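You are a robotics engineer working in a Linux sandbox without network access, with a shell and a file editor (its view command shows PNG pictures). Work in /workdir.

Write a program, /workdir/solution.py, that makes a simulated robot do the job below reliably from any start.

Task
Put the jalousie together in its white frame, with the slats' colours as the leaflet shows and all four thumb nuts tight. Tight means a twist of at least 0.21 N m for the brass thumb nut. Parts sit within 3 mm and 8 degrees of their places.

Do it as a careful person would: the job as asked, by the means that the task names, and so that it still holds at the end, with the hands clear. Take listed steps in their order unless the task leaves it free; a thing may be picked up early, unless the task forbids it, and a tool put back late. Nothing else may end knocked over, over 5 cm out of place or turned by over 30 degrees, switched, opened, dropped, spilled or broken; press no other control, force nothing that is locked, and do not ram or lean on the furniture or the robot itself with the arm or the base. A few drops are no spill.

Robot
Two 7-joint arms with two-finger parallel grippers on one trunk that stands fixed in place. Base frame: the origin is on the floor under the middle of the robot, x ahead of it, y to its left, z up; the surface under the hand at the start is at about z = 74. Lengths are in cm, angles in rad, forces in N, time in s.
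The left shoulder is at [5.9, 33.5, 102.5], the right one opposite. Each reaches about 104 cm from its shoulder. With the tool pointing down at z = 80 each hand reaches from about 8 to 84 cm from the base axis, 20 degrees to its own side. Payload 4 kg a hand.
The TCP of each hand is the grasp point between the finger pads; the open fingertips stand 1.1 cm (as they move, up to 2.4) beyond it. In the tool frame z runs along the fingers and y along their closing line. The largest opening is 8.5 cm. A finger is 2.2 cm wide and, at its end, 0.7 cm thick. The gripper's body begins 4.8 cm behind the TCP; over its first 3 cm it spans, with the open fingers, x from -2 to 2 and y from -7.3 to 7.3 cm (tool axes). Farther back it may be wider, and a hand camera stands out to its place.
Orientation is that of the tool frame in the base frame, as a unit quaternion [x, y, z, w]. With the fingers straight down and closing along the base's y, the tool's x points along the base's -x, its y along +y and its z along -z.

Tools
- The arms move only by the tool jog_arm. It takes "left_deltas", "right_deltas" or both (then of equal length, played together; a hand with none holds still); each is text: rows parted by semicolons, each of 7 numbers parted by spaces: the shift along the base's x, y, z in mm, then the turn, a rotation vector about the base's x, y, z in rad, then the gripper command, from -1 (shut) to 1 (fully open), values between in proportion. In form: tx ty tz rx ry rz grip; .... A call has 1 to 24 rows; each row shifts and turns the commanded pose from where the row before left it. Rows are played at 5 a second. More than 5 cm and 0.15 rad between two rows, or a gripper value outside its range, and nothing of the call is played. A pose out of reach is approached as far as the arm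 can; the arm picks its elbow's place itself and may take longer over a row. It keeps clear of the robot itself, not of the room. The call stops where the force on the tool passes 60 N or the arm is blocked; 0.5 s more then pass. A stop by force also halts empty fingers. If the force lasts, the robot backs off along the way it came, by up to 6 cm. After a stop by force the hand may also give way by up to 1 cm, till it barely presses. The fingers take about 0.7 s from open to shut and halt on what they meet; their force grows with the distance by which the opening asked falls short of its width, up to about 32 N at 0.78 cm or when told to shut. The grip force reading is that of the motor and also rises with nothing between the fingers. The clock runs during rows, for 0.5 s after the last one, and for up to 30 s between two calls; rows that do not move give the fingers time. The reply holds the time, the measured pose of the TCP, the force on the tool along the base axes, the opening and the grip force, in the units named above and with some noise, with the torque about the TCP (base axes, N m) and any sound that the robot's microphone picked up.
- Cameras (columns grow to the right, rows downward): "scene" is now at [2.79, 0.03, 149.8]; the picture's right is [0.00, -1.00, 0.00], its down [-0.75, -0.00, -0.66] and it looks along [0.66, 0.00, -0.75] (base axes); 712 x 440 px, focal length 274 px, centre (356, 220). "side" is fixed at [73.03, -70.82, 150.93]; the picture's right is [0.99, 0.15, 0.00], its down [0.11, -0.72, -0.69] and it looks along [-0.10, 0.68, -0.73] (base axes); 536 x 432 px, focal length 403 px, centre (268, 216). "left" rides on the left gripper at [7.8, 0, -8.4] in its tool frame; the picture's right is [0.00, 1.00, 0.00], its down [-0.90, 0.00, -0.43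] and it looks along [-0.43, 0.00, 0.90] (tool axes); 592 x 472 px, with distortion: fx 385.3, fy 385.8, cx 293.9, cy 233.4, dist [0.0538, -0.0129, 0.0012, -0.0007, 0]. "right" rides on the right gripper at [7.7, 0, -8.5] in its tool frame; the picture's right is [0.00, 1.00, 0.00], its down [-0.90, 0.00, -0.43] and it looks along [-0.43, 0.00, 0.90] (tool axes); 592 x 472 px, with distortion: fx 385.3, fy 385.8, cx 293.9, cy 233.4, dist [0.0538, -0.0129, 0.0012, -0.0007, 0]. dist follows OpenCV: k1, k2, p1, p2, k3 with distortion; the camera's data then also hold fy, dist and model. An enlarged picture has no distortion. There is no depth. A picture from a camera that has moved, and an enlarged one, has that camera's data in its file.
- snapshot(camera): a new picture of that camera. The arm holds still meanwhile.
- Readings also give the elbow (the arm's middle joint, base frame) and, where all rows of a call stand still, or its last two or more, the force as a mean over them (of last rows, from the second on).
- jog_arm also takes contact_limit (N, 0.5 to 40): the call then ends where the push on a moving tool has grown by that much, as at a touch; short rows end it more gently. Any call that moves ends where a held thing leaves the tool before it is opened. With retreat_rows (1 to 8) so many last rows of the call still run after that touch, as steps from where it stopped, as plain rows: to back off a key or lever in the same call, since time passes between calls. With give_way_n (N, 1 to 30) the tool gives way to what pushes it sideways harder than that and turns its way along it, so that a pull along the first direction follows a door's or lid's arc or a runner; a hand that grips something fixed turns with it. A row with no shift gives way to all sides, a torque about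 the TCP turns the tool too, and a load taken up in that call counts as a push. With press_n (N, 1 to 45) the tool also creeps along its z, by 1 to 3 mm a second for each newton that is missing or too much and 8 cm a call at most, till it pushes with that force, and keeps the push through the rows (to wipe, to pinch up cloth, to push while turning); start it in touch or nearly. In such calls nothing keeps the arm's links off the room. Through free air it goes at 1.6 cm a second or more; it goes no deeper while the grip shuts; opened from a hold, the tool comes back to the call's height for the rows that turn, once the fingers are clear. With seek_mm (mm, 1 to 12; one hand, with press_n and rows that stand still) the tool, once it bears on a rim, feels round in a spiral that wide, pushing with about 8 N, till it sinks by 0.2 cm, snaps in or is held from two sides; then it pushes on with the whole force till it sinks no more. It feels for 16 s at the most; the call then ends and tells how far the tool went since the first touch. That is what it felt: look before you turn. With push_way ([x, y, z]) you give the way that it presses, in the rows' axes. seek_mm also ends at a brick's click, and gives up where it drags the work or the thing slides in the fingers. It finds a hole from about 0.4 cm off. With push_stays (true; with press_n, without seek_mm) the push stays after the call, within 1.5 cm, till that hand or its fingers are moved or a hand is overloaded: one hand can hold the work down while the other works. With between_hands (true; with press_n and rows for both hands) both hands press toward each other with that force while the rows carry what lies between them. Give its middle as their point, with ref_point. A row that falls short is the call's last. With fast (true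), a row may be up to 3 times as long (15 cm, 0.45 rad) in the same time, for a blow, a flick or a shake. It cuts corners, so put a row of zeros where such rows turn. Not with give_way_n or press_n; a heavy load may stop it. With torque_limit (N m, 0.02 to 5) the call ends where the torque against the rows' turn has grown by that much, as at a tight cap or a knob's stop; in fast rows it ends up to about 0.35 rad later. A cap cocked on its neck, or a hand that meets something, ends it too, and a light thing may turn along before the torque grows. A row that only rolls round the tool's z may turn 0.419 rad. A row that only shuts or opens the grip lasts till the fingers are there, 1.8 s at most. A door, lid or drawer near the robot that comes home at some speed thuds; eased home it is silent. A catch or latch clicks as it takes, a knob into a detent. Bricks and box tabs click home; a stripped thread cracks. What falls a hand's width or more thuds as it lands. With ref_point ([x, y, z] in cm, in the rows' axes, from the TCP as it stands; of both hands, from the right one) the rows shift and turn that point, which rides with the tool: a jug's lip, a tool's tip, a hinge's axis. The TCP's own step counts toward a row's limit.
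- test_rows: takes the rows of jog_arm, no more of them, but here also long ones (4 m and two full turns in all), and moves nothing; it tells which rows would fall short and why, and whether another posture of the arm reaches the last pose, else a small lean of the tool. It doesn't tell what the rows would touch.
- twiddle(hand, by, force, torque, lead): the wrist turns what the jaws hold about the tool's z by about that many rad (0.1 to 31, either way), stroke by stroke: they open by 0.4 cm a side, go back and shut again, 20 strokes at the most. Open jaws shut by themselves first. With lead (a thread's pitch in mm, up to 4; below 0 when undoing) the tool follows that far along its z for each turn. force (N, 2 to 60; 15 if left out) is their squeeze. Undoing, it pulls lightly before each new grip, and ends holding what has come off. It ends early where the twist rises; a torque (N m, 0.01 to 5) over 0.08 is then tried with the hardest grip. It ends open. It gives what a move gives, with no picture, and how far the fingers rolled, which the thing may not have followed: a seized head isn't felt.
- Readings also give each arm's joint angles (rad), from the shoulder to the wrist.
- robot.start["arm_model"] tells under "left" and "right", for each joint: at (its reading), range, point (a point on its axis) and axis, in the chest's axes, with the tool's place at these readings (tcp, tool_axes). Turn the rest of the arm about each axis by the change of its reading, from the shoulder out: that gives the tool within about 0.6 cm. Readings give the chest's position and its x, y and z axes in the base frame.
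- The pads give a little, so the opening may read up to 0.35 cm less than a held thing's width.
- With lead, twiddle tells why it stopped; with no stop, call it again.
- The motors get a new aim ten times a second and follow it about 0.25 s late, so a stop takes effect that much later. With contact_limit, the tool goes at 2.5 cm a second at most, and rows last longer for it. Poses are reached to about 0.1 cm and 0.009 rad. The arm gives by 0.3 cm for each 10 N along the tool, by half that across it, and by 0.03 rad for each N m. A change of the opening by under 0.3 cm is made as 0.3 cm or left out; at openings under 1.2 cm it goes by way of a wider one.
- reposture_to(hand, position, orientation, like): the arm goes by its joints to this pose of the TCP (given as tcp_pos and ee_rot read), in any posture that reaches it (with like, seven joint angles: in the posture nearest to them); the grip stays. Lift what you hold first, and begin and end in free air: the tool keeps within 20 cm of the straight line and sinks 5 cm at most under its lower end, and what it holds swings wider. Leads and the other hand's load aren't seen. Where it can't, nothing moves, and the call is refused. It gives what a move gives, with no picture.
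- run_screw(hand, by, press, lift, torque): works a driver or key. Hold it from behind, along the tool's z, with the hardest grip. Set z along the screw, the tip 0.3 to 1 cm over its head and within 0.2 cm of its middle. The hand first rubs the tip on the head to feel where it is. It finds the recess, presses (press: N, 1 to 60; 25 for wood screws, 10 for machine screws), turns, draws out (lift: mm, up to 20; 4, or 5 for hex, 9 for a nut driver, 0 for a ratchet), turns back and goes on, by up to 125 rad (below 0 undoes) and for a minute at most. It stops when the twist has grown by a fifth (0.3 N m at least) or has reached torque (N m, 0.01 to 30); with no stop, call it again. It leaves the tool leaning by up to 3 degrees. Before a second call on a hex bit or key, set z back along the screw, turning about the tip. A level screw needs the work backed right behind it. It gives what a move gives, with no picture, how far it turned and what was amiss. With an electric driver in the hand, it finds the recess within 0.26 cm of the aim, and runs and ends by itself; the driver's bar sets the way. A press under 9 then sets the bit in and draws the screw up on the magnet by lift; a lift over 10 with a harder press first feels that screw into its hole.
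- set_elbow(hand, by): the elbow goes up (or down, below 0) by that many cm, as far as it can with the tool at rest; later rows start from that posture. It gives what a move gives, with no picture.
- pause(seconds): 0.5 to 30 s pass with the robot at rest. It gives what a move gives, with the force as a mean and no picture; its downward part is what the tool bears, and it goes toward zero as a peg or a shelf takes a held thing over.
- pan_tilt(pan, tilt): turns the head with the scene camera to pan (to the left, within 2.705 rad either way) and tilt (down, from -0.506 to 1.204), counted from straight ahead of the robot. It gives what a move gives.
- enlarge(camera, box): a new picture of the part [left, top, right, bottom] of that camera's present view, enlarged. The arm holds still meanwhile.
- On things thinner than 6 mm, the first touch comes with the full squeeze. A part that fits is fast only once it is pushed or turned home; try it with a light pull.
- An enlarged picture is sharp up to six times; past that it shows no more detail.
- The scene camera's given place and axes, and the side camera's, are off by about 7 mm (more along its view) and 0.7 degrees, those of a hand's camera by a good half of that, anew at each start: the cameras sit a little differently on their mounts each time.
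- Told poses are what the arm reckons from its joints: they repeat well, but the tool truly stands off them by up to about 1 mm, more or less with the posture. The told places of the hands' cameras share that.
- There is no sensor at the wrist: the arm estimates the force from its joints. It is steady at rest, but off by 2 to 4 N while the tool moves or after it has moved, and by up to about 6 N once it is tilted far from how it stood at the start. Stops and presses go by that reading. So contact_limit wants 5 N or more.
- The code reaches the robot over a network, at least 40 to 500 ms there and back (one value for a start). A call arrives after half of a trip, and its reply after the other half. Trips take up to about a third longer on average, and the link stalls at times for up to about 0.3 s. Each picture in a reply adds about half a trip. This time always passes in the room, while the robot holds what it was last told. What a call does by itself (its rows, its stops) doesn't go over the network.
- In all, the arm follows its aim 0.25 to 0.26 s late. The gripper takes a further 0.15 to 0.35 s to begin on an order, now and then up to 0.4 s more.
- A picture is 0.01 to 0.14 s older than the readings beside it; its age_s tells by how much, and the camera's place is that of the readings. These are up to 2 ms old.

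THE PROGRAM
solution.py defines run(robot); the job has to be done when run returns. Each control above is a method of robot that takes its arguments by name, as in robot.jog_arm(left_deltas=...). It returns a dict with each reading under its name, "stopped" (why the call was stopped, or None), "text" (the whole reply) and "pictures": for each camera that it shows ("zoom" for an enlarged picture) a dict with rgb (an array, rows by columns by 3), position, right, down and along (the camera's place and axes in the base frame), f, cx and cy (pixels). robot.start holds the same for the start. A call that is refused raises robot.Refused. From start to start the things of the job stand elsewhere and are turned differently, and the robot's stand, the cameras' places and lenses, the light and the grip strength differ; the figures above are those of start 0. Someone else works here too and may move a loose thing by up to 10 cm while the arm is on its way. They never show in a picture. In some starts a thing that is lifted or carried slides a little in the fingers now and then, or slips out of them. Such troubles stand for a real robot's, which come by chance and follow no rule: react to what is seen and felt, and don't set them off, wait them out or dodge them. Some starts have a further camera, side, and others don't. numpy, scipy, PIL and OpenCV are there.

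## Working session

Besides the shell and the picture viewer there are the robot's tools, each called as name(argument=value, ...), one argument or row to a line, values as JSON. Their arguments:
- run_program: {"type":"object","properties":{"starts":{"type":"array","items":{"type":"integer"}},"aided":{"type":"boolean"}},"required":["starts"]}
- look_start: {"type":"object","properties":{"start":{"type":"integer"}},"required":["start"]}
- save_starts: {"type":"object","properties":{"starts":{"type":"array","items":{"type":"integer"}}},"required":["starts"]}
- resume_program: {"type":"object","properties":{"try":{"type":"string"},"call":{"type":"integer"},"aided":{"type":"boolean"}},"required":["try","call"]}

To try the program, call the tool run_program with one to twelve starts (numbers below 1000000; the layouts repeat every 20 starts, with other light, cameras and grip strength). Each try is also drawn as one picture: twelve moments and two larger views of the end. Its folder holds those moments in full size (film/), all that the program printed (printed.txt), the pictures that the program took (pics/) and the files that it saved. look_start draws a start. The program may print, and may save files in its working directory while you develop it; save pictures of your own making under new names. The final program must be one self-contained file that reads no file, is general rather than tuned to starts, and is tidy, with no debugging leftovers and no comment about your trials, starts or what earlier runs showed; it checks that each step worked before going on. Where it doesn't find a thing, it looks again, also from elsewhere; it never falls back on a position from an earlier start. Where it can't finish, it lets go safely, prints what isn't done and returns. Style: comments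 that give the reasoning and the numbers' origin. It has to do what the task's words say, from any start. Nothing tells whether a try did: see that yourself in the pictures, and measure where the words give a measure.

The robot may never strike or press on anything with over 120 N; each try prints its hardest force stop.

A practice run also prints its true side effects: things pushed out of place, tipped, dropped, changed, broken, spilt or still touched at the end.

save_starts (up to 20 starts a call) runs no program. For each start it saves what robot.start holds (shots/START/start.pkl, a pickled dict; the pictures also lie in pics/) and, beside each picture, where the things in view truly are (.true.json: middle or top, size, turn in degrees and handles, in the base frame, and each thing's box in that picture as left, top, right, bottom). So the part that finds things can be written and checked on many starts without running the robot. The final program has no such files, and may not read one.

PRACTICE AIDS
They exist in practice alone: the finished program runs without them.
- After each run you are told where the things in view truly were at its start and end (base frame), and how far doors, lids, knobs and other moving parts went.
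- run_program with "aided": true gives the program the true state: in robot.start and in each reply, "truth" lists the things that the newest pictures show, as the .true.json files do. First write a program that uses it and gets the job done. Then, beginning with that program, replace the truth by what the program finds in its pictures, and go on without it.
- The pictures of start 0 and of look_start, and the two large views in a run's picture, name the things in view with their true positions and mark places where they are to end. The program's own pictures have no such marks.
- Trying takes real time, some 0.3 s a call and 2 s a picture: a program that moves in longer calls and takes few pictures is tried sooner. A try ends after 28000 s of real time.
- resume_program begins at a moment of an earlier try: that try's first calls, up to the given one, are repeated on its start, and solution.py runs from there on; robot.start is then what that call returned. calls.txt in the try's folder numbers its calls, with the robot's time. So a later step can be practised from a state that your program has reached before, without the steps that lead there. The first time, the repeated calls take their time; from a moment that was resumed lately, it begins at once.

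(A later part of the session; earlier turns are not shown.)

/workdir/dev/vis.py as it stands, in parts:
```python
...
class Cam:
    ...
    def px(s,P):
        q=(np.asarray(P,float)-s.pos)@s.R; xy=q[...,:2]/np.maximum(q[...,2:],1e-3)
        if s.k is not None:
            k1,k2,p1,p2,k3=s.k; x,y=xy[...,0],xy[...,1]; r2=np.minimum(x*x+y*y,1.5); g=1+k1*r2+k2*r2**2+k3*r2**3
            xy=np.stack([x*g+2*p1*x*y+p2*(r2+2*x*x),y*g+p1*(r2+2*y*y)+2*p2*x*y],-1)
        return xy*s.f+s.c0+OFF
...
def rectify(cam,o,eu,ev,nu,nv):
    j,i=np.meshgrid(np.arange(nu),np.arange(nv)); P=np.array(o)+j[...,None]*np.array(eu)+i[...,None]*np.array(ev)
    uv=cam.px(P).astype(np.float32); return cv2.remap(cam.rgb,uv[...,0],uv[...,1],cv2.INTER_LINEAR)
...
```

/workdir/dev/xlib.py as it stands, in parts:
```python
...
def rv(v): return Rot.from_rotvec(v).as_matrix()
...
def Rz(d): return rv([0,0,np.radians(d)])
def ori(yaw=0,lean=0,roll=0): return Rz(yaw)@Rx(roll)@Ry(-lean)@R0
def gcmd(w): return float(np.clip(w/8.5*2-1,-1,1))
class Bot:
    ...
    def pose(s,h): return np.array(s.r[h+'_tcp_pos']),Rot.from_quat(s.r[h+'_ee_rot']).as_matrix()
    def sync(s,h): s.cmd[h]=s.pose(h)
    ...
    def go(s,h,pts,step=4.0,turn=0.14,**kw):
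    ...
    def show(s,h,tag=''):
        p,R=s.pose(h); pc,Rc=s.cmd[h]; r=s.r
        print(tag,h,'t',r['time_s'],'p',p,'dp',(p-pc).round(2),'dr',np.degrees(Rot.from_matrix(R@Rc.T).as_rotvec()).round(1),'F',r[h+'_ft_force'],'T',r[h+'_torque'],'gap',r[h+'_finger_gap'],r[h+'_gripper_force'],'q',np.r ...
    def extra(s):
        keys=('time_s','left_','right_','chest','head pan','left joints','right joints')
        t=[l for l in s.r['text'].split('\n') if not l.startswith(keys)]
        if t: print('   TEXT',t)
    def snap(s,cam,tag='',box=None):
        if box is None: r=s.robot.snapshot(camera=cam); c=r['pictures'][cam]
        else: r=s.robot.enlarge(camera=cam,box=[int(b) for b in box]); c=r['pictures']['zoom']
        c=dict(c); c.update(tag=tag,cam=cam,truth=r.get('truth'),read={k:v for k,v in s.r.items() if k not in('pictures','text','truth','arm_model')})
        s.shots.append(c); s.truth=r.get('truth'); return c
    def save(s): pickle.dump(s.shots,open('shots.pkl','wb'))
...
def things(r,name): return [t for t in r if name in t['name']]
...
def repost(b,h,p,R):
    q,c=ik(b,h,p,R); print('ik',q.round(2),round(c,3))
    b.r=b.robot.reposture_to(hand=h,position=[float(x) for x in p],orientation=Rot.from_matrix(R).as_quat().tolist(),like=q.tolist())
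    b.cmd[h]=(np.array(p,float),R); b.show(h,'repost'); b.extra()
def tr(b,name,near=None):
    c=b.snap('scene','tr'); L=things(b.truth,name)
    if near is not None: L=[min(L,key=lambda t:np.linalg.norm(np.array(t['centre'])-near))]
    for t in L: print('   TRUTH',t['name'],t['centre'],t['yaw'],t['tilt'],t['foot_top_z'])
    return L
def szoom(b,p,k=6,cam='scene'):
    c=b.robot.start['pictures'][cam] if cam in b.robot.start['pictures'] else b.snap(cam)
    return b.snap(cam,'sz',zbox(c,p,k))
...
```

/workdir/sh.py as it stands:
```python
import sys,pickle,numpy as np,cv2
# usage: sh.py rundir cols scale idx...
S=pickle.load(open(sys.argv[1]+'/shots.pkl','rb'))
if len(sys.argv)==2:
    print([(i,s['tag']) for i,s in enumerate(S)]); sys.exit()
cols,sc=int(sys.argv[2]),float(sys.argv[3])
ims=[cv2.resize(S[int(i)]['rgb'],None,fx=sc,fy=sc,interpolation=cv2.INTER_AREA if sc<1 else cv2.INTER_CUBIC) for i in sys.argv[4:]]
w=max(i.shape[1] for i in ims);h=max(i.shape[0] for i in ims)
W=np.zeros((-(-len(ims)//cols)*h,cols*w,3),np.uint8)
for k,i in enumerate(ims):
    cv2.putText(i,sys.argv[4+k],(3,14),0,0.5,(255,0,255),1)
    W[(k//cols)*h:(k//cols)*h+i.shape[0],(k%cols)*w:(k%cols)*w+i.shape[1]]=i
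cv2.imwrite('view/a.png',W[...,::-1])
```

```bash
cd /workdir; python3 sh.py runs/004_start1 3 0.8 2 7 8 9 11 14 15 16 19
```

```text
(no output)
```

View /workdir/view/a.png

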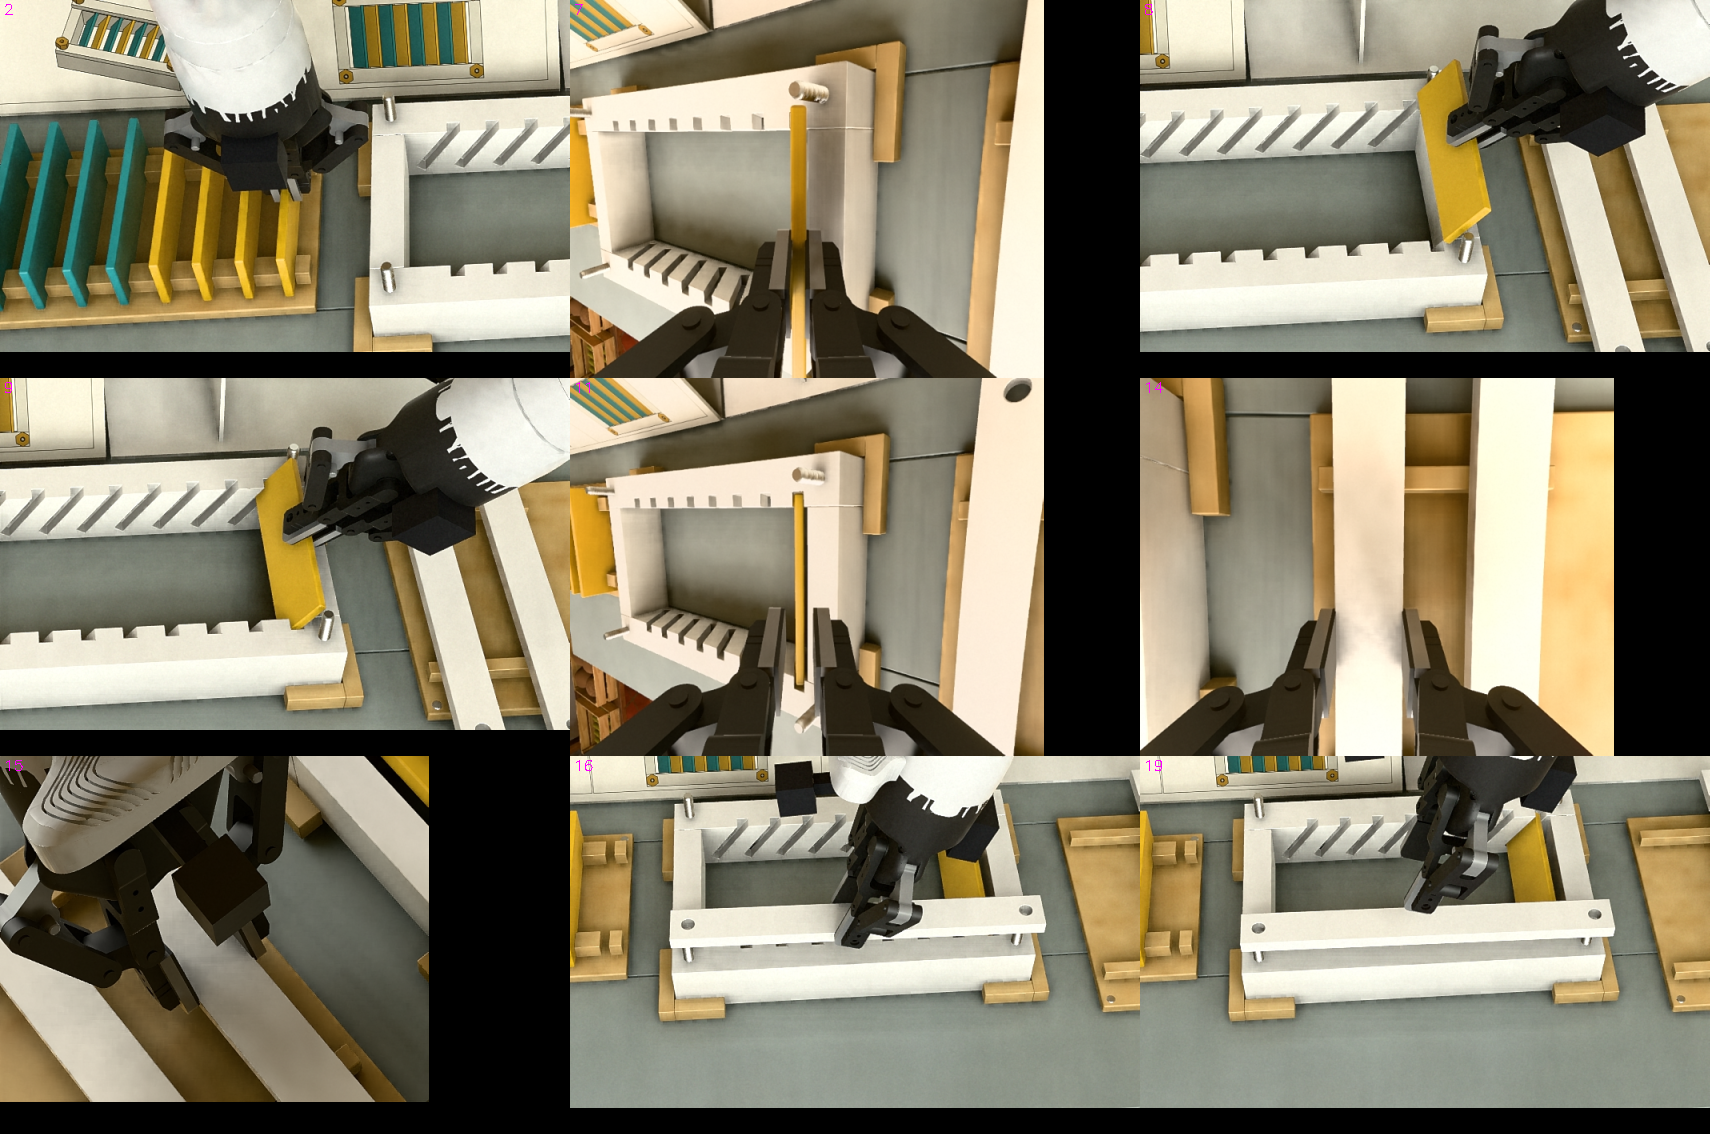

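```bash
cd /workdir/dev; cat > m4.py <<'E'
from vis import *
S=pickle.load(open('../runs/004_start1/shots.pkl','rb'))
for i,s in enumerate(S):
    print(i,s['read']['time_s'],[(t['centre'],t['yaw']) for t in s['truth'] or [] if 'batten' in t['name'] and t['centre'][1]<-30])
def tool(s,h):
    r=s['read']; return np.array(r[h+'_tcp_pos']),Rot.from_quat(r[h+'_ee_rot']).as_matrix()
# scene camera correction from stud tops
F=np.array([63.96,-5.54,0]); 
def grid(i,h,ax):
    s=S[i]; c=Cam(s); p,R=tool(s,h); im=s['rgb'].copy()
    return c,p,R,im
s=S[16]; c=Cam(s); print(c.px([[71.36,6.82,80.6]]))
out=[]
for i,h in((16,'right'),(22,'right')):
    c,p,R,im=grid(i,h,0); 
    im=rectify(c,p+R@[12,0,-18],R@[-.04,0,0],R@[0,0,.04],600,550) if i==16 else rectify(c,p+R@[0,12,-18],R@[0,-.04,0],R@[0,0,.04],600,550)
    for k in range(0,600,50): im[::4,k]=(255,0,0)
    for k in range(0,550,50): im[k,::4]=(255,0,0)
    out.append(im)
m=np.load('m_start1b.npy'); S1=pickle.load(open('../runs/003_start1/shots.pkl','rb'))
for i,w in((0,8.53),(19,2.52)):
    s=S1[i]; c=Cam(s,m); p,R=tool(s,'right'); im=rectify(c,p+R@[2,w/2,-2.5],R@[-.01,0,0],R@[0,0,.01],400,550)
    for k in range(0,400,100): im[::4,k]=(255,0,0)
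    for k in range(50,550,100): im[k,::4]=(255,0,0)
    out.append(np.clip(im*2.,0,255).astype(np.uint8))
cv2.imwrite('../view/a.png',np.hstack(out)[...,::-1])
E
python3 m4.py
```

```text
0 22.8 [([62.2, -32.8, 76.3], 0.0)]
1 24.4 [([62.2, -32.8, 76.3], 0.0)]
2 24.4 [([62.2, -32.8, 76.3], 0.0)]
3 37.8 [([62.2, -32.8, 76.3], 0.0)]
4 42.0 [([62.2, -32.8, 76.3], 0.0)]
5 46.1 [([62.2, -32.8, 76.3], 0.0)]
6 46.1 [([62.2, -32.8, 76.3], 0.0)]
7 50.9 [([62.2, -32.8, 76.3], 0.0)]
8 50.9 [([62.2, -32.8, 76.3], 0.0)]
9 54.1 [([62.2, -32.8, 76.3], 0.0)]
10 54.1 [([62.2, -32.8, 76.3], 0.0)]
11 57.2 [([62.2, -32.8, 76.3], 0.0)]
12 57.2 [([62.2, -32.8, 76.3], 0.0)]
13 57.2 [([62.2, -32.8, 76.3], 0.0)]
14 64.6 [([62.2, -32.8, 76.3], 0.0)]
15 64.6 [([62.2, -32.8, 76.3], 0.0)]
16 69.2 [([62.2, -32.8, 76.3], 0.0)]
17 69.2 [([62.2, -32.8, 76.3], 0.0)]
18 74.7 [([62.2, -32.8, 76.3], 0.0)]
19 74.7 [([62.2, -32.8, 76.3], 0.0)]
20 80.4 [([61.8, -32.9, 78.3], -1.0)]
21 82.7 [([61.7, -33.2, 76.3], -2.0)]
22 86.0 [([61.7, -33.2, 76.3], -2.0)]
23 86.0 [([61.7, -33.2, 76.3], -2.0)]
24 86.0 [([61.7, -33.2, 76.3], -2.0)]
[[150.1540639   54.74502254]]
```

View /workdir/view/a.png

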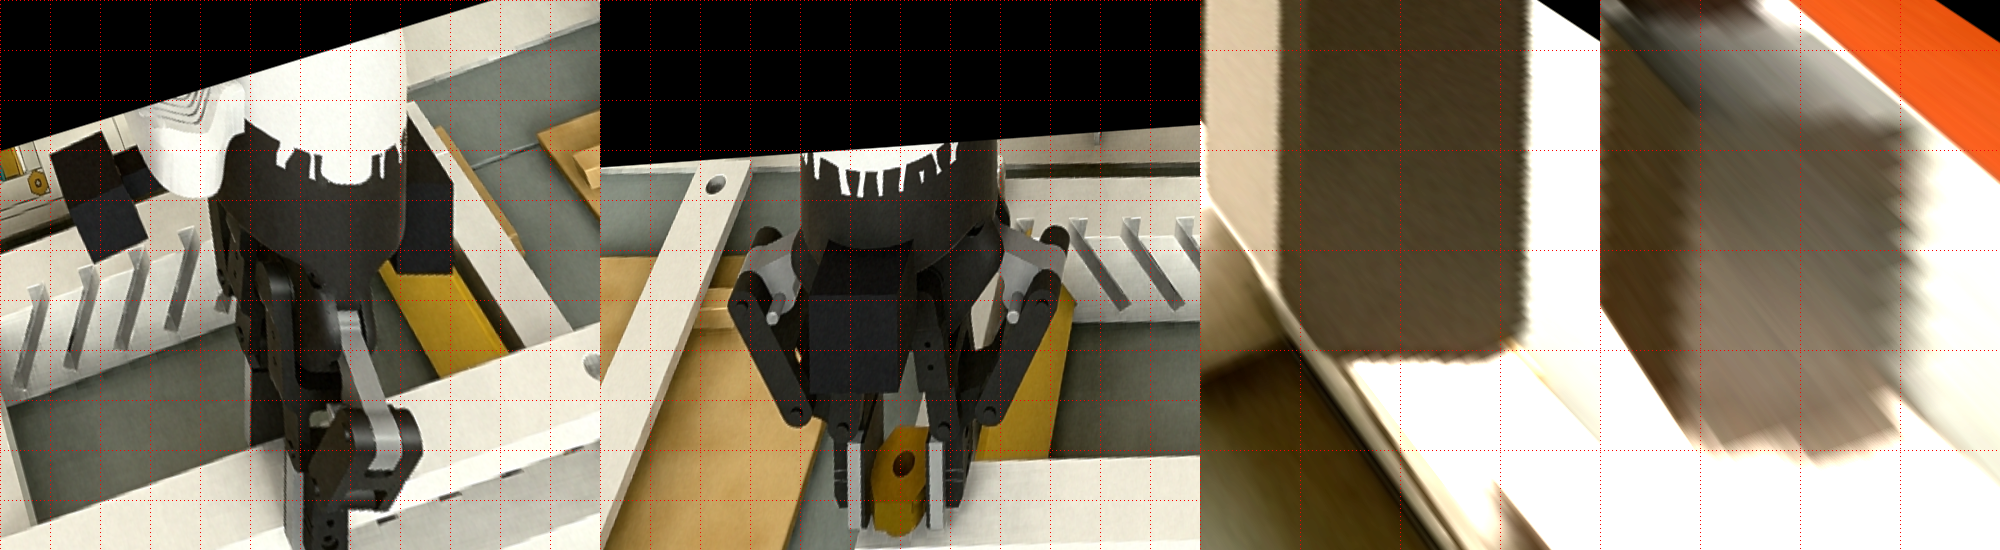

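```bash
cd /workdir; cat >> dev/xlib.py <<'E'
def fine(b,h,p,R,n=3,verbose=True):
    for i in range(n+1):
        pm,Rm=b.pose(h); e=np.array(p)-pm; w=Rot.from_matrix(R@Rm.T).as_rotvec()
        if verbose: print('  fine',i,e.round(2),np.degrees(w).round(2))
        if i==n or (np.abs(e).max()<.025 and np.abs(w).max()<.002): break
        pc,Rc=b.cmd[h]; b.go(h,[(pc+e,rv(w)@Rc),(N,N)])
def by(b,h,d,**kw): return b.go(h,[(b.cmd[h][0]+np.array(d),N)],**kw)
E
cat > dev/e3.py <<'E'
def run(robot):
    b=Bot(robot); T=robot.start['truth']; h='right'
    F=np.array([63.96,-5.54,78.28]); U=np.array([0,0,1.]); Q=Rz(-.33)
    repost(b,'right',[49,-15,84],ori(0,0))
    for w in (0,2.5,4.2):
        b.go(h,[([49,-15,77],N,gcmd(w))]); by(b,h,-1.5*U,step=.15,contact_limit=5); b.show(h,'table %g'%w); by(b,h,1*U)
    t=max(things(T,'batten'),key=lambda t:t['centre'][1]); p=np.array(t['centre'])+[0,0,2.1-.2]; R=ori(0,15)
    b.go(h,[([49,-15,86],N),(p+8*U,R,gcmd(4.4))]); b.go(h,[(p,R),(N,N)],step=1.5); fine(b,h,p,R); b.go(h,[(N,N,-1)]); b.show(h,'batten')
    B=F+Q@[-7.4,0,.5+1.9]; R=Q@ori(90,15)
    b.go(h,[(p+8*U,N),(B+5*U,R),(B+2.6*U,R),(N,N)]); fine(b,h,B+2.6*U,R); szoom(b,B,5); tr(b,'batten',B)
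    by(b,h,-2.9*U,step=.3,contact_limit=6); b.show(h,'in')
    b.go(h,[(N,N,gcmd(4.2))]); b.go(h,[(B+8*U,N)]); tr(b,'batten',B); szoom(b,B,5)
    t=things(T,'nut'); t=min(t,key=lambda t:np.linalg.norm(np.array(t['centre'][:2])-[46.5,-46.4])); p=np.array(t['centre'])+[0,0,1.9]
    R=ori((t['yaw']+30)%60-30,0)
    b.go(h,[(p+10*U,R,gcmd(4.2))]); b.go(h,[(p,R),(N,N)],step=1.5); fine(b,h,p,R); b.snap(h,'nut'); b.go(h,[(N,N,-1)]); b.show(h,'nut'); b.snap(h,'held')
    B=F+Q@[-7.4,-12.4,0]; B[2]=80.6+.9+1.9; R=ori(0,0)
    b.go(h,[(p+10*U,N),(B+2*U,R),(B+.3*U,N),(N,N)]); fine(b,h,B+.3*U,R); b.show(h,'pre'); szoom(b,B-2*U); b.snap(h,'pre'); tr(b,'nut',B)
    by(b,h,-1.6*U,step=.1,contact_limit=5); b.show(h,'on'); b.extra(); tr(b,'nut',B); b.snap(h,'on')
    for k in range(4):
        b.go(h,[(b.cmd[h][0]-.02*U,Rz(-30)@b.cmd[h][1]),(N,N),(N,N),(N,N)]); b.show(h,'turn'); b.extra(); tr(b,'nut',B)
    for k in range(3):
        b.r=robot.twiddle(hand=h,by=6.28,lead=1.25,torque=.25); b.sync(h); b.show(h,'tw'); b.extra(); tr(b,'nut',B)
    szoom(b,B-2*U)
    b.save()
E
cat dev/xlib.py dev/e3.py > solution.py
```

```text
(no output)
```

run_program(
  starts=[1],
  aided=true,
)

```text
start 1: the program ran to its end; ended at 178 s after 60 calls; force stops 0; side effects: none; picture: runs/005_start1/film.png
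truly, at the start (base frame, cm): jalousie slat middle [65.5, 32.7, 76.8], turned -90.0 degrees; jalousie slat middle [65.5, 21.9, 76.8], turned -90.0 degrees; jalousie slat middle [65.5, 30.0, 76.8], turned -90.0 degrees; jalousie slat middle [65.5, 19.2, 76.8], turned -90.0 degrees; jalousie slat middle [65.5, 27.2, 76.8], turned -90.0 degrees; jalousie slat middle [65.5, 16.4, 76.8], turned -90.0 degrees; jalousie slat middle [65.5, 24.6, 76.8], turned -90.0 degrees; jalousie slat middle [65.5, 13.8, 76.8], turned -90.0 degrees; cover batten middle [62.2, -27.0, 76.3], turned 0.0 degrees; cover batten middle [62.2, -32.8, 76.3], turned 0.0 degrees; brass thumb nut middle [48.4, -37.4, 74.9], turned -176.0 degrees; brass thumb nut middle [46.5, -46.4, 74.9], turned 152.0 degrees; brass thumb nut middle [60.0, -47.4, 74.9], turned 87.0 degrees; brass thumb nut middle [62.7, -40.2, 75.7], turned 25.0 degrees; jalousie frame middle [64.0, -5.5, 77.3], turned -90.0 degrees; jalousie leaflet middle [86.9, 15.7, 87.3], turned -90.0 degrees
truly, at the end (base frame, cm): jalousie slat middle [65.5, 32.7, 76.8], turned -90.0 degrees; jalousie slat middle [65.5, 21.9, 76.8], turned -90.0 degrees; jalousie slat middle [65.5, 30.0, 76.8], turned -90.0 degrees; jalousie slat middle [65.5, 19.2, 76.8], turned -90.0 degrees; jalousie slat middle [65.5, 27.2, 76.8], turned -90.0 degrees; jalousie slat middle [65.5, 16.4, 76.8], turned -90.0 degrees; jalousie slat middle [65.5, 24.6, 76.8], turned -90.0 degrees; jalousie slat middle [65.5, 13.8, 76.8], turned -90.0 degrees; cover batten middle [56.5, -5.6, 78.8], turned 90.0 degrees; cover batten middle [62.2, -32.8, 76.3], turned 0.0 degrees; brass thumb nut middle [48.4, -37.4, 74.9], turned -176.0 degrees; brass thumb nut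 middle [56.5, -18.0, 80.5], turned 60.0 degrees; brass thumb nut middle [60.0, -47.4, 74.9], turned 87.0 degrees; brass thumb nut middle [62.7, -40.2, 75.7], turned 25.0 degrees; jalousie frame middle [63.9, -5.6, 77.3], turned -90.0 degrees; sorbet maker leaflet middle [87.1, -26.7, 87.3], turned 90.0 degrees
 brass thumb nut [56.5, -17.9, 81.7] -180.0 0 [80.8, 82.6]
STOP stopped in row 12 (right hand): the force on the tool changed by as much as was asked; the commanded pose now lies on the row's line, as far along as the tool got
on right t 70.2 p [ 56.52 -17.9   82.89] dp [0. 0. 0.] dr [0. 0. 0.] F [1.8, -1.9, 1.0] T [0.29, 0.15, 0.16] gap 2.52 34.7 q [0.16, 0.75, -0.22, 1.51, 0.19, 0.9, -0.44]
   TEXT ["stopped in row 12 (right hand): the force on the tool changed by as much as was asked; the commanded pose now lies on the row's line, as far along as the tool got"]
   TRUTH brass thumb nut [56.5, -17.9, 80.9] -180.0 0 [80.0, 81.8]
turn right t 73.0 p [ 56.52 -17.91  82.88] dp [ 0.   -0.01  0.01] dr [ 0.1  0.1 -0. ] F [0.9, -0.6, 0.8] T [0.21, 0.06, 0.1] gap 2.52 34.8 q [0.24, 0.74, -0.07, 1.52, 0.06, 0.88, -0.86]
   TRUTH brass thumb nut [56.5, -17.9, 80.9] 150.0 0 [80.0, 81.8]
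turn right t 75.4 p [ 56.51 -17.92  82.87] dp [-0.01 -0.02  0.02] dr [0.1 0.1 0.2] F [-0.1, 0.1, 1.6] T [0.05, -0.01, -0.02] gap 2.52 35.2 q [0.33, 0.74, 0.07, 1.52, -0.06, 0.88, -1.28]
   TRUTH brass thumb nut [56.5, -17.9, 80.9] 120.0 0 [80.0, 81.8]
turn right t 77.9 p [ 56.51 -17.92  82.86] dp [-0.01 -0.02  0.03] dr [ 0.1 -0.  -0.1] F [-1.8, 0.4, 2.2] T [-0.03, -0.19, 0.07] gap 2.52 34.7 q [0.42, 0.74, 0.22, 1.52, -0.19, 0.9, -1.71]
   TRUTH brass thumb nut [56.5, -17.9, 80.9] 90.0 0 [80.0, 81.8]
turn right t 80.3 p [ 56.5  -17.92  82.85] dp [-0.02 -0.02  0.04] dr [ 0.1 -0.   0.1] F [0.8, -0.1, 3.7] T [0.01, 0.14, 0.13] gap 2.52 34.8 q [0.51, 0.75, 0.36, 1.53, -0.31, 0.92, -2.14]
   TRUTH brass thumb nut [56.5, -17.9, 80.9] 60.0 0 [80.0, 81.8]
tw right t 112.6 p [ 56.55 -17.87  82.78] dp [0. 0. 0.] dr [0. 0. 0.] F [-0.9, -0.8, 0.8] T [0.15, -0.28, 0.03] gap 3.85 0.2 q [0.58, 0.78, 0.49, 1.51, -0.42, 0.96, -2.05]
   TEXT ['fingers rolled: 6.283', 'strokes: 3']
   TRUTH brass thumb nut [56.5, -17.9, 80.8] 60.0 0 [79.9, 81.7]
tw right t 145.1 p [ 56.53 -17.98  82.76] dp [0. 0. 0.] dr [0. 0. 0.] F [1.5, -1.8, -1.8] T [0.51, 0.15, -0.09] gap 3.85 0.0 q [0.58, 0.79, 0.52, 1.51, -0.44, 0.98, -2.03]
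   TEXT ['fingers rolled: 6.283', 'strokes: 3']
   TRUTH brass thumb nut [56.5, -18.0, 80.7] 60.0 0 [79.8, 81.6]
tw right t 177.6 p [ 56.52 -18.07  82.64] dp [0. 0. 0.] dr [0. 0. 0.] F [0.8, -1.6, -2.0] T [0.38, 0.04, 0.01] gap 3.85 0.1 q [0.57, 0.79, 0.52, 1.51, -0.46, 0.98, -2.0]
   TEXT ['fingers rolled: 6.283', 'strokes: 3']
   TRUTH brass thumb nut [56.5, -18.0, 80.5] 60.0 0 [79.6, 81.4]
```

```bash
cd /workdir; d=$(ls -d runs/* | tail -1); cut -c1-330 $d/printed.txt | sed 's/ q \[.*//' ; tail -1 $d/calls.txt; python3 sh.py $d
```

```text
ik [ 0.26  0.63 -0.21  1.73  0.17  0.8  -0.54] 0.0
repost right t 9.7 p [ 49.02 -15.03  84.04] dp [ 0.02 -0.03  0.04] dr [ 0.1  0.  -0.2] F [0.8, -2.0, -0.8] T [0.44, 0.03, 0.07] gap 8.53 0.1
STOP stopped in row 7 (right hand): the force on the tool changed by as much as was asked; the commanded pose now lies on the row's line, as far along as the tool got
table 0 right t 13.5 p [ 48.97 -15.03  76.37] dp [0. 0. 0.] dr [0. 0. 0.] F [1.4, -0.4, 0.1] T [0.28, 0.14, 0.05] gap 0.0 26.2
STOP stopped in row 7 (right hand): the force on the tool changed by as much as was asked; the commanded pose now lies on the row's line, as far along as the tool got
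table 2.5 right t 17.9 p [ 49.04 -14.95  76.4 ] dp [0. 0. 0.] dr [0. 0. 0.] F [0.2, -0.7, -0.1] T [0.22, -0.12, 0.08] gap 2.48 0.0
STOP stopped in row 7 (right hand): the force on the tool changed by as much as was asked; the commanded pose now lies on the row's line, as far along as the tool got
table 4.2 right t 22.6 p [ 49.01 -15.04  76.22] dp [0. 0. 0.] dr [0. 0. 0.] F [-0.7, -0.5, -0.3] T [0.12, -0.11, 0.1] gap 4.2 0.0
  fine 0 [0.03 0.01 0.03] [ 0.16 -0.18 -0.33]
  fine 1 [ 0.02  0.02 -0.01] [-0.24 -0.07  0.08]
  fine 2 [-0.08  0.02 -0.02] [0.33 0.4  0.16]
  fine 3 [ 0.02 -0.08 -0.02] [-0.3  -0.18 -0.39]
batten right t 33.3 p [ 62.18 -26.91  78.22] dp [0.01 0.04 0.02] dr [0.1 0.  0.5] F [2.6, -0.5, -1.0] T [0.18, 0.23, 0.12] gap 2.8 34.6
  fine 0 [ 0.03  0.   -0.05] [ 0.21  0.16 -0.31]
  fine 1 [ 0.03  0.   -0.06] [ 0.13  0.08 -0.32]
  fine 2 [-0.02  0.02  0.06] [-0.37  0.17  0.26]
  fine 3 [-0.01  0.03  0.01] [ 0.05 -0.41  0.27]
   TRUTH cover batten [56.6, -5.5, 81.4] 89.0 0 [80.8, 81.9]
STOP stopped in row 10 (right hand): the force on the tool changed by as much as was asked; the commanded pose now lies on the row's line, as far along as the tool got
in right t 44.3 p [56.62 -5.43 80.82] dp [0. 0. 0.] dr [0. 0. 0.] F [1.2, 0.6, 0.2] T [0.09, -0.07, 0.19] gap 2.8 35.0
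   TRUTH cover batten [56.6, -5.5, 78.8] 89.0 0 [78.3, 79.3]
  fine 0 [0.04 0.12 0.08] [ 0.19 -0.17 -0.12]
  fine 1 [ 0.01  0.   -0.01] [-0.25 -0.06 -0.09]
  fine 2 [-0.01  0.02  0.03] [0.06 0.22 0.24]
  fine 3 [ 0.02  0.   -0.02] [ 0.08 -0.14  0.02]
nut right t 59.1 p [ 46.48 -46.39  76.84] dp [-0.06 -0.13 -0.06] dr [-0.1  0.1 -0. ] F [0.4, 0.0, -0.7] T [0.2, 0.01, 0.14] gap 2.52 35.1
  fine 0 [0.01 0.08 0.13] [ 0.11 -0.11 -0.23]
  fine 1 [-0.01  0.    0.02] [ 0.11 -0.11 -0.23]
  fine 2 [-0.    0.03 -0.04] [ 0.11 -0.11  0.34]
  fine 3 [-0.01 -0.01  0.01] [-0.23  0.23 -0.11]
pre right t 66.1 p [ 56.5  -17.89  83.69] dp [ 0.02 -0.11 -0.12] dr [-0.1  0.1  0.2] F [1.8, -0.6, -0.7] T [0.15, 0.2, 0.15] gap 2.52 35.1
   TRUTH brass thumb nut [56.5, -17.9, 81.7] -180.0 0 [80.8, 82.6]
STOP stopped in row 12 (right hand): the force on the tool changed by as much as was asked; the commanded pose now lies on the row's line, as far along as the tool got
on right t 70.2 p [ 56.52 -17.9   82.89] dp [0. 0. 0.] dr [0. 0. 0.] F [1.8, -1.9, 1.0] T [0.29, 0.15, 0.16] gap 2.52 34.7
   TEXT ["stopped in row 12 (right hand): the force on the tool changed by as much as was asked; the commanded pose now lies on the row's line, as far along as the tool got"]
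   TRUTH brass thumb nut [56.5, -17.9, 80.9] -180.0 0 [80.0, 81.8]
turn right t 73.0 p [ 56.52 -17.91  82.88] dp [ 0.   -0.01  0.01] dr [ 0.1  0.1 -0. ] F [0.9, -0.6, 0.8] T [0.21, 0.06, 0.1] gap 2.52 34.8
   TRUTH brass thumb nut [56.5, -17.9, 80.9] 150.0 0 [80.0, 81.8]
turn right t 75.4 p [ 56.51 -17.92  82.87] dp [-0.01 -0.02  0.02] dr [0.1 0.1 0.2] F [-0.1, 0.1, 1.6] T [0.05, -0.01, -0.02] gap 2.52 35.2
   TRUTH brass thumb nut [56.5, -17.9, 80.9] 120.0 0 [80.0, 81.8]
turn right t 77.9 p [ 56.51 -17.92  82.86] dp [-0.01 -0.02  0.03] dr [ 0.1 -0.  -0.1] F [-1.8, 0.4, 2.2] T [-0.03, -0.19, 0.07] gap 2.52 34.7
   TRUTH brass thumb nut [56.5, -17.9, 80.9] 90.0 0 [80.0, 81.8]
turn right t 80.3 p [ 56.5  -17.92  82.85] dp [-0.02 -0.02  0.04] dr [ 0.1 -0.   0.1] F [0.8, -0.1, 3.7] T [0.01, 0.14, 0.13] gap 2.52 34.8
   TRUTH brass thumb nut [56.5, -17.9, 80.9] 60.0 0 [80.0, 81.8]
tw right t 112.6 p [ 56.55 -17.87  82.78] dp [0. 0. 0.] dr [0. 0. 0.] F [-0.9, -0.8, 0.8] T [0.15, -0.28, 0.03] gap 3.85 0.2
   TEXT ['fingers rolled: 6.283', 'strokes: 3']
   TRUTH brass thumb nut [56.5, -17.9, 80.8] 60.0 0 [79.9, 81.7]
tw right t 145.1 p [ 56.53 -17.98  82.76] dp [0. 0. 0.] dr [0. 0. 0.] F [1.5, -1.8, -1.8] T [0.51, 0.15, -0.09] gap 3.85 0.0
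   TEXT ['fingers rolled: 6.283', 'strokes: 3']
   TRUTH brass thumb nut [56.5, -18.0, 80.7] 60.0 0 [79.8, 81.6]
tw right t 177.6 p [ 56.52 -18.07  82.64] dp [0. 0. 0.] dr [0. 0. 0.] F [0.8, -1.6, -2.0] T [0.38, 0.04, 0.01] gap 3.85 0.1
   TEXT ['fingers rolled: 6.283', 'strokes: 3']
   TRUTH brass thumb nut [56.5, -18.0, 80.5] 60.0 0 [79.6, 81.4]
60 178.1 s enlarge
[(0, 'sz'), (1, 'tr'), (2, 'tr'), (3, 'sz'), (4, 'nut'), (5, 'held'), (6, 'sz'), (7, 'pre'), (8, 'tr'), (9, 'tr'), (10, 'on'), (11, 'tr'), (12, 'tr'), (13, 'tr'), (14, 'tr'), (15, 'tr'), (16, 'tr'), (17, 'tr'), (18, 'sz')]
```

```bash
cd /workdir; cat > dev/e4.py <<'E'
def run(robot):
    b=Bot(robot); h='right'; U=np.array([0,0,1.]); A=np.array([56.53,-17.95,79.28+2.7]); L=30
    def P(yaw): return (A-Rz(yaw)@[.8,0,0],ori(yaw,L))
    def arc(a,c,n): return [P(y) for y in np.linspace(a,c,n+1)[1:]]
    by(b,h,3*U); b.go(h,[(P(60)[0]+3*U,P(60)[1],gcmd(3.8))]); b.go(h,[P(60),(N,N)],step=1); b.snap(h,'n')
    def T(tag): 
        r=b.r; p,R=b.pose(h); print(tag,r['time_s'],'yaw %.1f'%np.degrees(np.arctan2(R[0,1],-R[1,1])),'F',r[h+'_ft_force'],'T',r[h+'_torque'],r[h+'_finger_gap'],r[h+'_gripper_force'],r['stopped'])
    for k in range(17):
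        b.go(h,[(N,N,-1)]); T('shut')
        b.go(h,arc(60,0,8)+[(N,N)]*2,torque_limit=.25); T('turn'); st=b.r['stopped']
        if st:
            b.extra(); tr(b,'nut',A); b.r=robot.pause(seconds=1); T('pause')
            if k>10: break
        b.go(h,[(N,N,gcmd(3.8))]); T('open')
        R=b.cmd[h][1]; y=np.degrees(np.arctan2(R[0,1],-R[1,1]))
        b.go(h,arc(y,60,8))
    R=b.cmd[h][1]; y=np.degrees(np.arctan2(R[0,1],-R[1,1]))
    for k in range(14):
        y-=4; b.go(h,[P(y)]+[(N,N)]*3); T('step'); b.extra(); tr(b,'nut',A)
    b.go(h,[(N,N,gcmd(3.8))]); T('open'); b.snap(h,'n')
    b.save()
E
cat dev/xlib.py dev/e4.py > solution.py
```

```text
(no output)
```

resume_program(
  try="runs/005_start1",
  call=60,
  aided=true,
)

```text
start 1: the program ran to its end; ended at 355 s after 102 calls; force stops 0; side effects: none; picture: runs/006_start1/film.png
truly, at the start (base frame, cm): jalousie slat middle [65.5, 32.7, 76.8], turned -90.0 degrees; jalousie slat middle [65.5, 21.9, 76.8], turned -90.0 degrees; jalousie slat middle [65.5, 30.0, 76.8], turned -90.0 degrees; jalousie slat middle [65.5, 19.2, 76.8], turned -90.0 degrees; jalousie slat middle [65.5, 27.2, 76.8], turned -90.0 degrees; jalousie slat middle [65.5, 16.4, 76.8], turned -90.0 degrees; jalousie slat middle [65.5, 24.6, 76.8], turned -90.0 degrees; jalousie slat middle [65.5, 13.8, 76.8], turned -90.0 degrees; cover batten middle [62.2, -27.0, 76.3], turned 0.0 degrees; cover batten middle [62.2, -32.8, 76.3], turned 0.0 degrees; brass thumb nut middle [48.4, -37.4, 74.9], turned -176.0 degrees; brass thumb nut middle [46.5, -46.4, 74.9], turned 152.0 degrees; brass thumb nut middle [60.0, -47.4, 74.9], turned 87.0 degrees; brass thumb nut middle [62.7, -40.2, 75.7],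 turned 25.0 degrees; jalousie frame middle [64.0, -5.5, 77.3], turned -90.0 degrees; jalousie leaflet middle [86.9, 15.7, 87.3], turned -90.0 degrees
truly, at the end (base frame, cm): jalousie slat middle [65.5, 32.7, 76.8], turned -90.0 degrees; jalousie slat middle [65.5, 21.9, 76.8], turned -90.0 degrees; jalousie slat middle [65.5, 30.0, 76.8], turned -90.0 degrees; jalousie slat middle [65.5, 19.2, 76.8], turned -90.0 degrees; jalousie slat middle [65.5, 27.2, 76.8], turned -90.0 degrees; jalousie slat middle [65.5, 16.4, 76.8], turned -90.0 degrees; jalousie slat middle [65.5, 24.6, 76.8], turned -90.0 degrees; jalousie slat middle [65.5, 13.8, 76.8], turned -90.0 degrees; cover batten middle [56.5, -5.6, 78.8], turned 90.0 degrees; cover batten middle [62.2, -32.8, 76.3], turned 0.0 degrees; brass thumb nut middle [48.4, -37.4, 74.9], turned -176.0 degrees; brass thumb nut middle [56.5, -18.0, 80.2], turned -165.0 degrees; brass thumb nut middle [60.0, -47.4, 74.9], turned 87.0 degrees; brass thumb nut middle [62.7, -40.2, 75.7], turned 25.0 degrees; jalousie frame middle [63.9, -5.6, 77.3], turned -90.0 degrees; sorbet maker leaflet middle [87.1, -26.7, 87.3], turned 90.0 degrees
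 [0.27, -0.23, -0.02] 2.73 34.9 None
turn 315.5 yaw 133.7 F [-1.3, -1.0, 3.1] T [0.34, 0.29, 0.06] 2.73 35.0 None
open 317.4 yaw 133.7 F [1.4, -1.1, -1.7] T [0.36, 0.08, 0.01] 3.8 0.1 None
shut 321.2 yaw -166.2 F [-0.8, 4.7, 2.7] T [0.23, -0.15, 0.0] 2.73 35.2 None
turn 324.2 yaw 133.4 F [-1.5, -1.5, 4.9] T [0.51, 0.02, 0.05] 2.73 34.8 None
open 325.9 yaw 133.3 F [1.3, -1.6, -1.6] T [0.51, -0.12, 0.04] 3.8 0.1 None
step 329.8 yaw -170.4 F [-1.0, -1.1, -1.7] T [0.36, -0.22, -0.11] 3.8 0.0 None
   TRUTH brass thumb nut [56.5, -18.0, 80.2] -164.0 0 [79.3, 81.1]
step 331.6 yaw -174.6 F [-0.4, -1.8, -1.9] T [0.39, -0.15, -0.17] 3.8 0.1 None
   TRUTH brass thumb nut [56.5, -18.0, 80.2] -164.0 0 [79.3, 81.1]
step 333.5 yaw -178.5 F [-0.9, -0.4, -1.0] T [0.33, -0.21, -0.14] 3.8 0.2 None
   TRUTH brass thumb nut [56.5, -18.0, 80.2] -165.0 0 [79.3, 81.1]
step 335.3 yaw 177.6 F [-0.3, -0.9, -1.3] T [0.31, -0.13, -0.04] 3.8 0.0 None
   TRUTH brass thumb nut [56.5, -18.0, 80.2] -165.0 0 [79.3, 81.1]
step 337.2 yaw 173.6 F [0.6, -0.9, -0.6] T [0.25, -0.01, -0.02] 3.8 0.0 None
   TRUTH brass thumb nut [56.5, -18.0, 80.2] -165.0 0 [79.3, 81.1]
step 339.0 yaw 169.6 F [0.9, -0.4, 1.3] T [0.03, -0.14, 0.0] 3.8 0.1 None
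   TRUTH brass thumb nut [56.5, -18.0, 80.2] -165.0 0 [79.3, 81.1]
step 340.9 yaw 165.6 F [1.6, -0.6, 0.4] T [0.12, 0.04, -0.01] 3.8 0.0 None
   TRUTH brass thumb nut [56.5, -18.0, 80.2] -165.0 0 [79.3, 81.1]
step 342.7 yaw 161.5 F [2.3, -0.1, -0.1] T [0.12, 0.05, 0.08] 3.8 0.1 None
   TRUTH brass thumb nut [56.5, -18.0, 80.2] -165.0 0 [79.3, 81.1]
step 344.6 yaw 157.3 F [1.7, -0.2, -0.5] T [0.16, 0.07, 0.01] 3.8 0.0 None
   TRUTH brass thumb nut [56.5, -18.0, 80.2] -165.0 0 [79.3, 81.1]
step 346.4 yaw 153.5 F [1.7, -1.3, -0.6] T [0.25, 0.09, 0.09] 3.8 0.0 None
   TRUTH brass thumb nut [56.5, -18.0, 80.2] -165.0 0 [79.3, 81.1]
step 348.3 yaw 149.4 F [1.8, -1.8, 0.2] T [0.27, 0.07, 0.11] 3.8 0.0 None
   TRUTH brass thumb nut [56.5, -18.0, 80.2] -165.0 0 [79.3, 81.1]
step 350.1 yaw 145.5 F [1.4, -2.3, -0.4] T [0.46, -0.01, 0.13] 3.8 0.0 None
   TRUTH brass thumb nut [56.5, -18.0, 80.2] -165.0 0 [79.3, 81.1]
step 352.0 yaw 141.6 F [0.3, -1.9, -1.4] T [0.49, -0.17, 0.08] 3.8 0.1 None
   TRUTH brass thumb nut [56.5, -18.0, 80.2] -165.0 0 [79.3, 81.1]
step 353.8 yaw 137.4 F [0.5, -0.9, -0.4] T [0.29, -0.19, 0.13] 3.8 0.0 None
   TRUTH brass thumb nut [56.5, -18.0, 80.2] -165.0 0 [79.3, 81.1]
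open 355.1 yaw 137.5 F [0.4, -0.8, -0.1] T [0.27, -0.2, 0.13] 3.8 0.1 None
```

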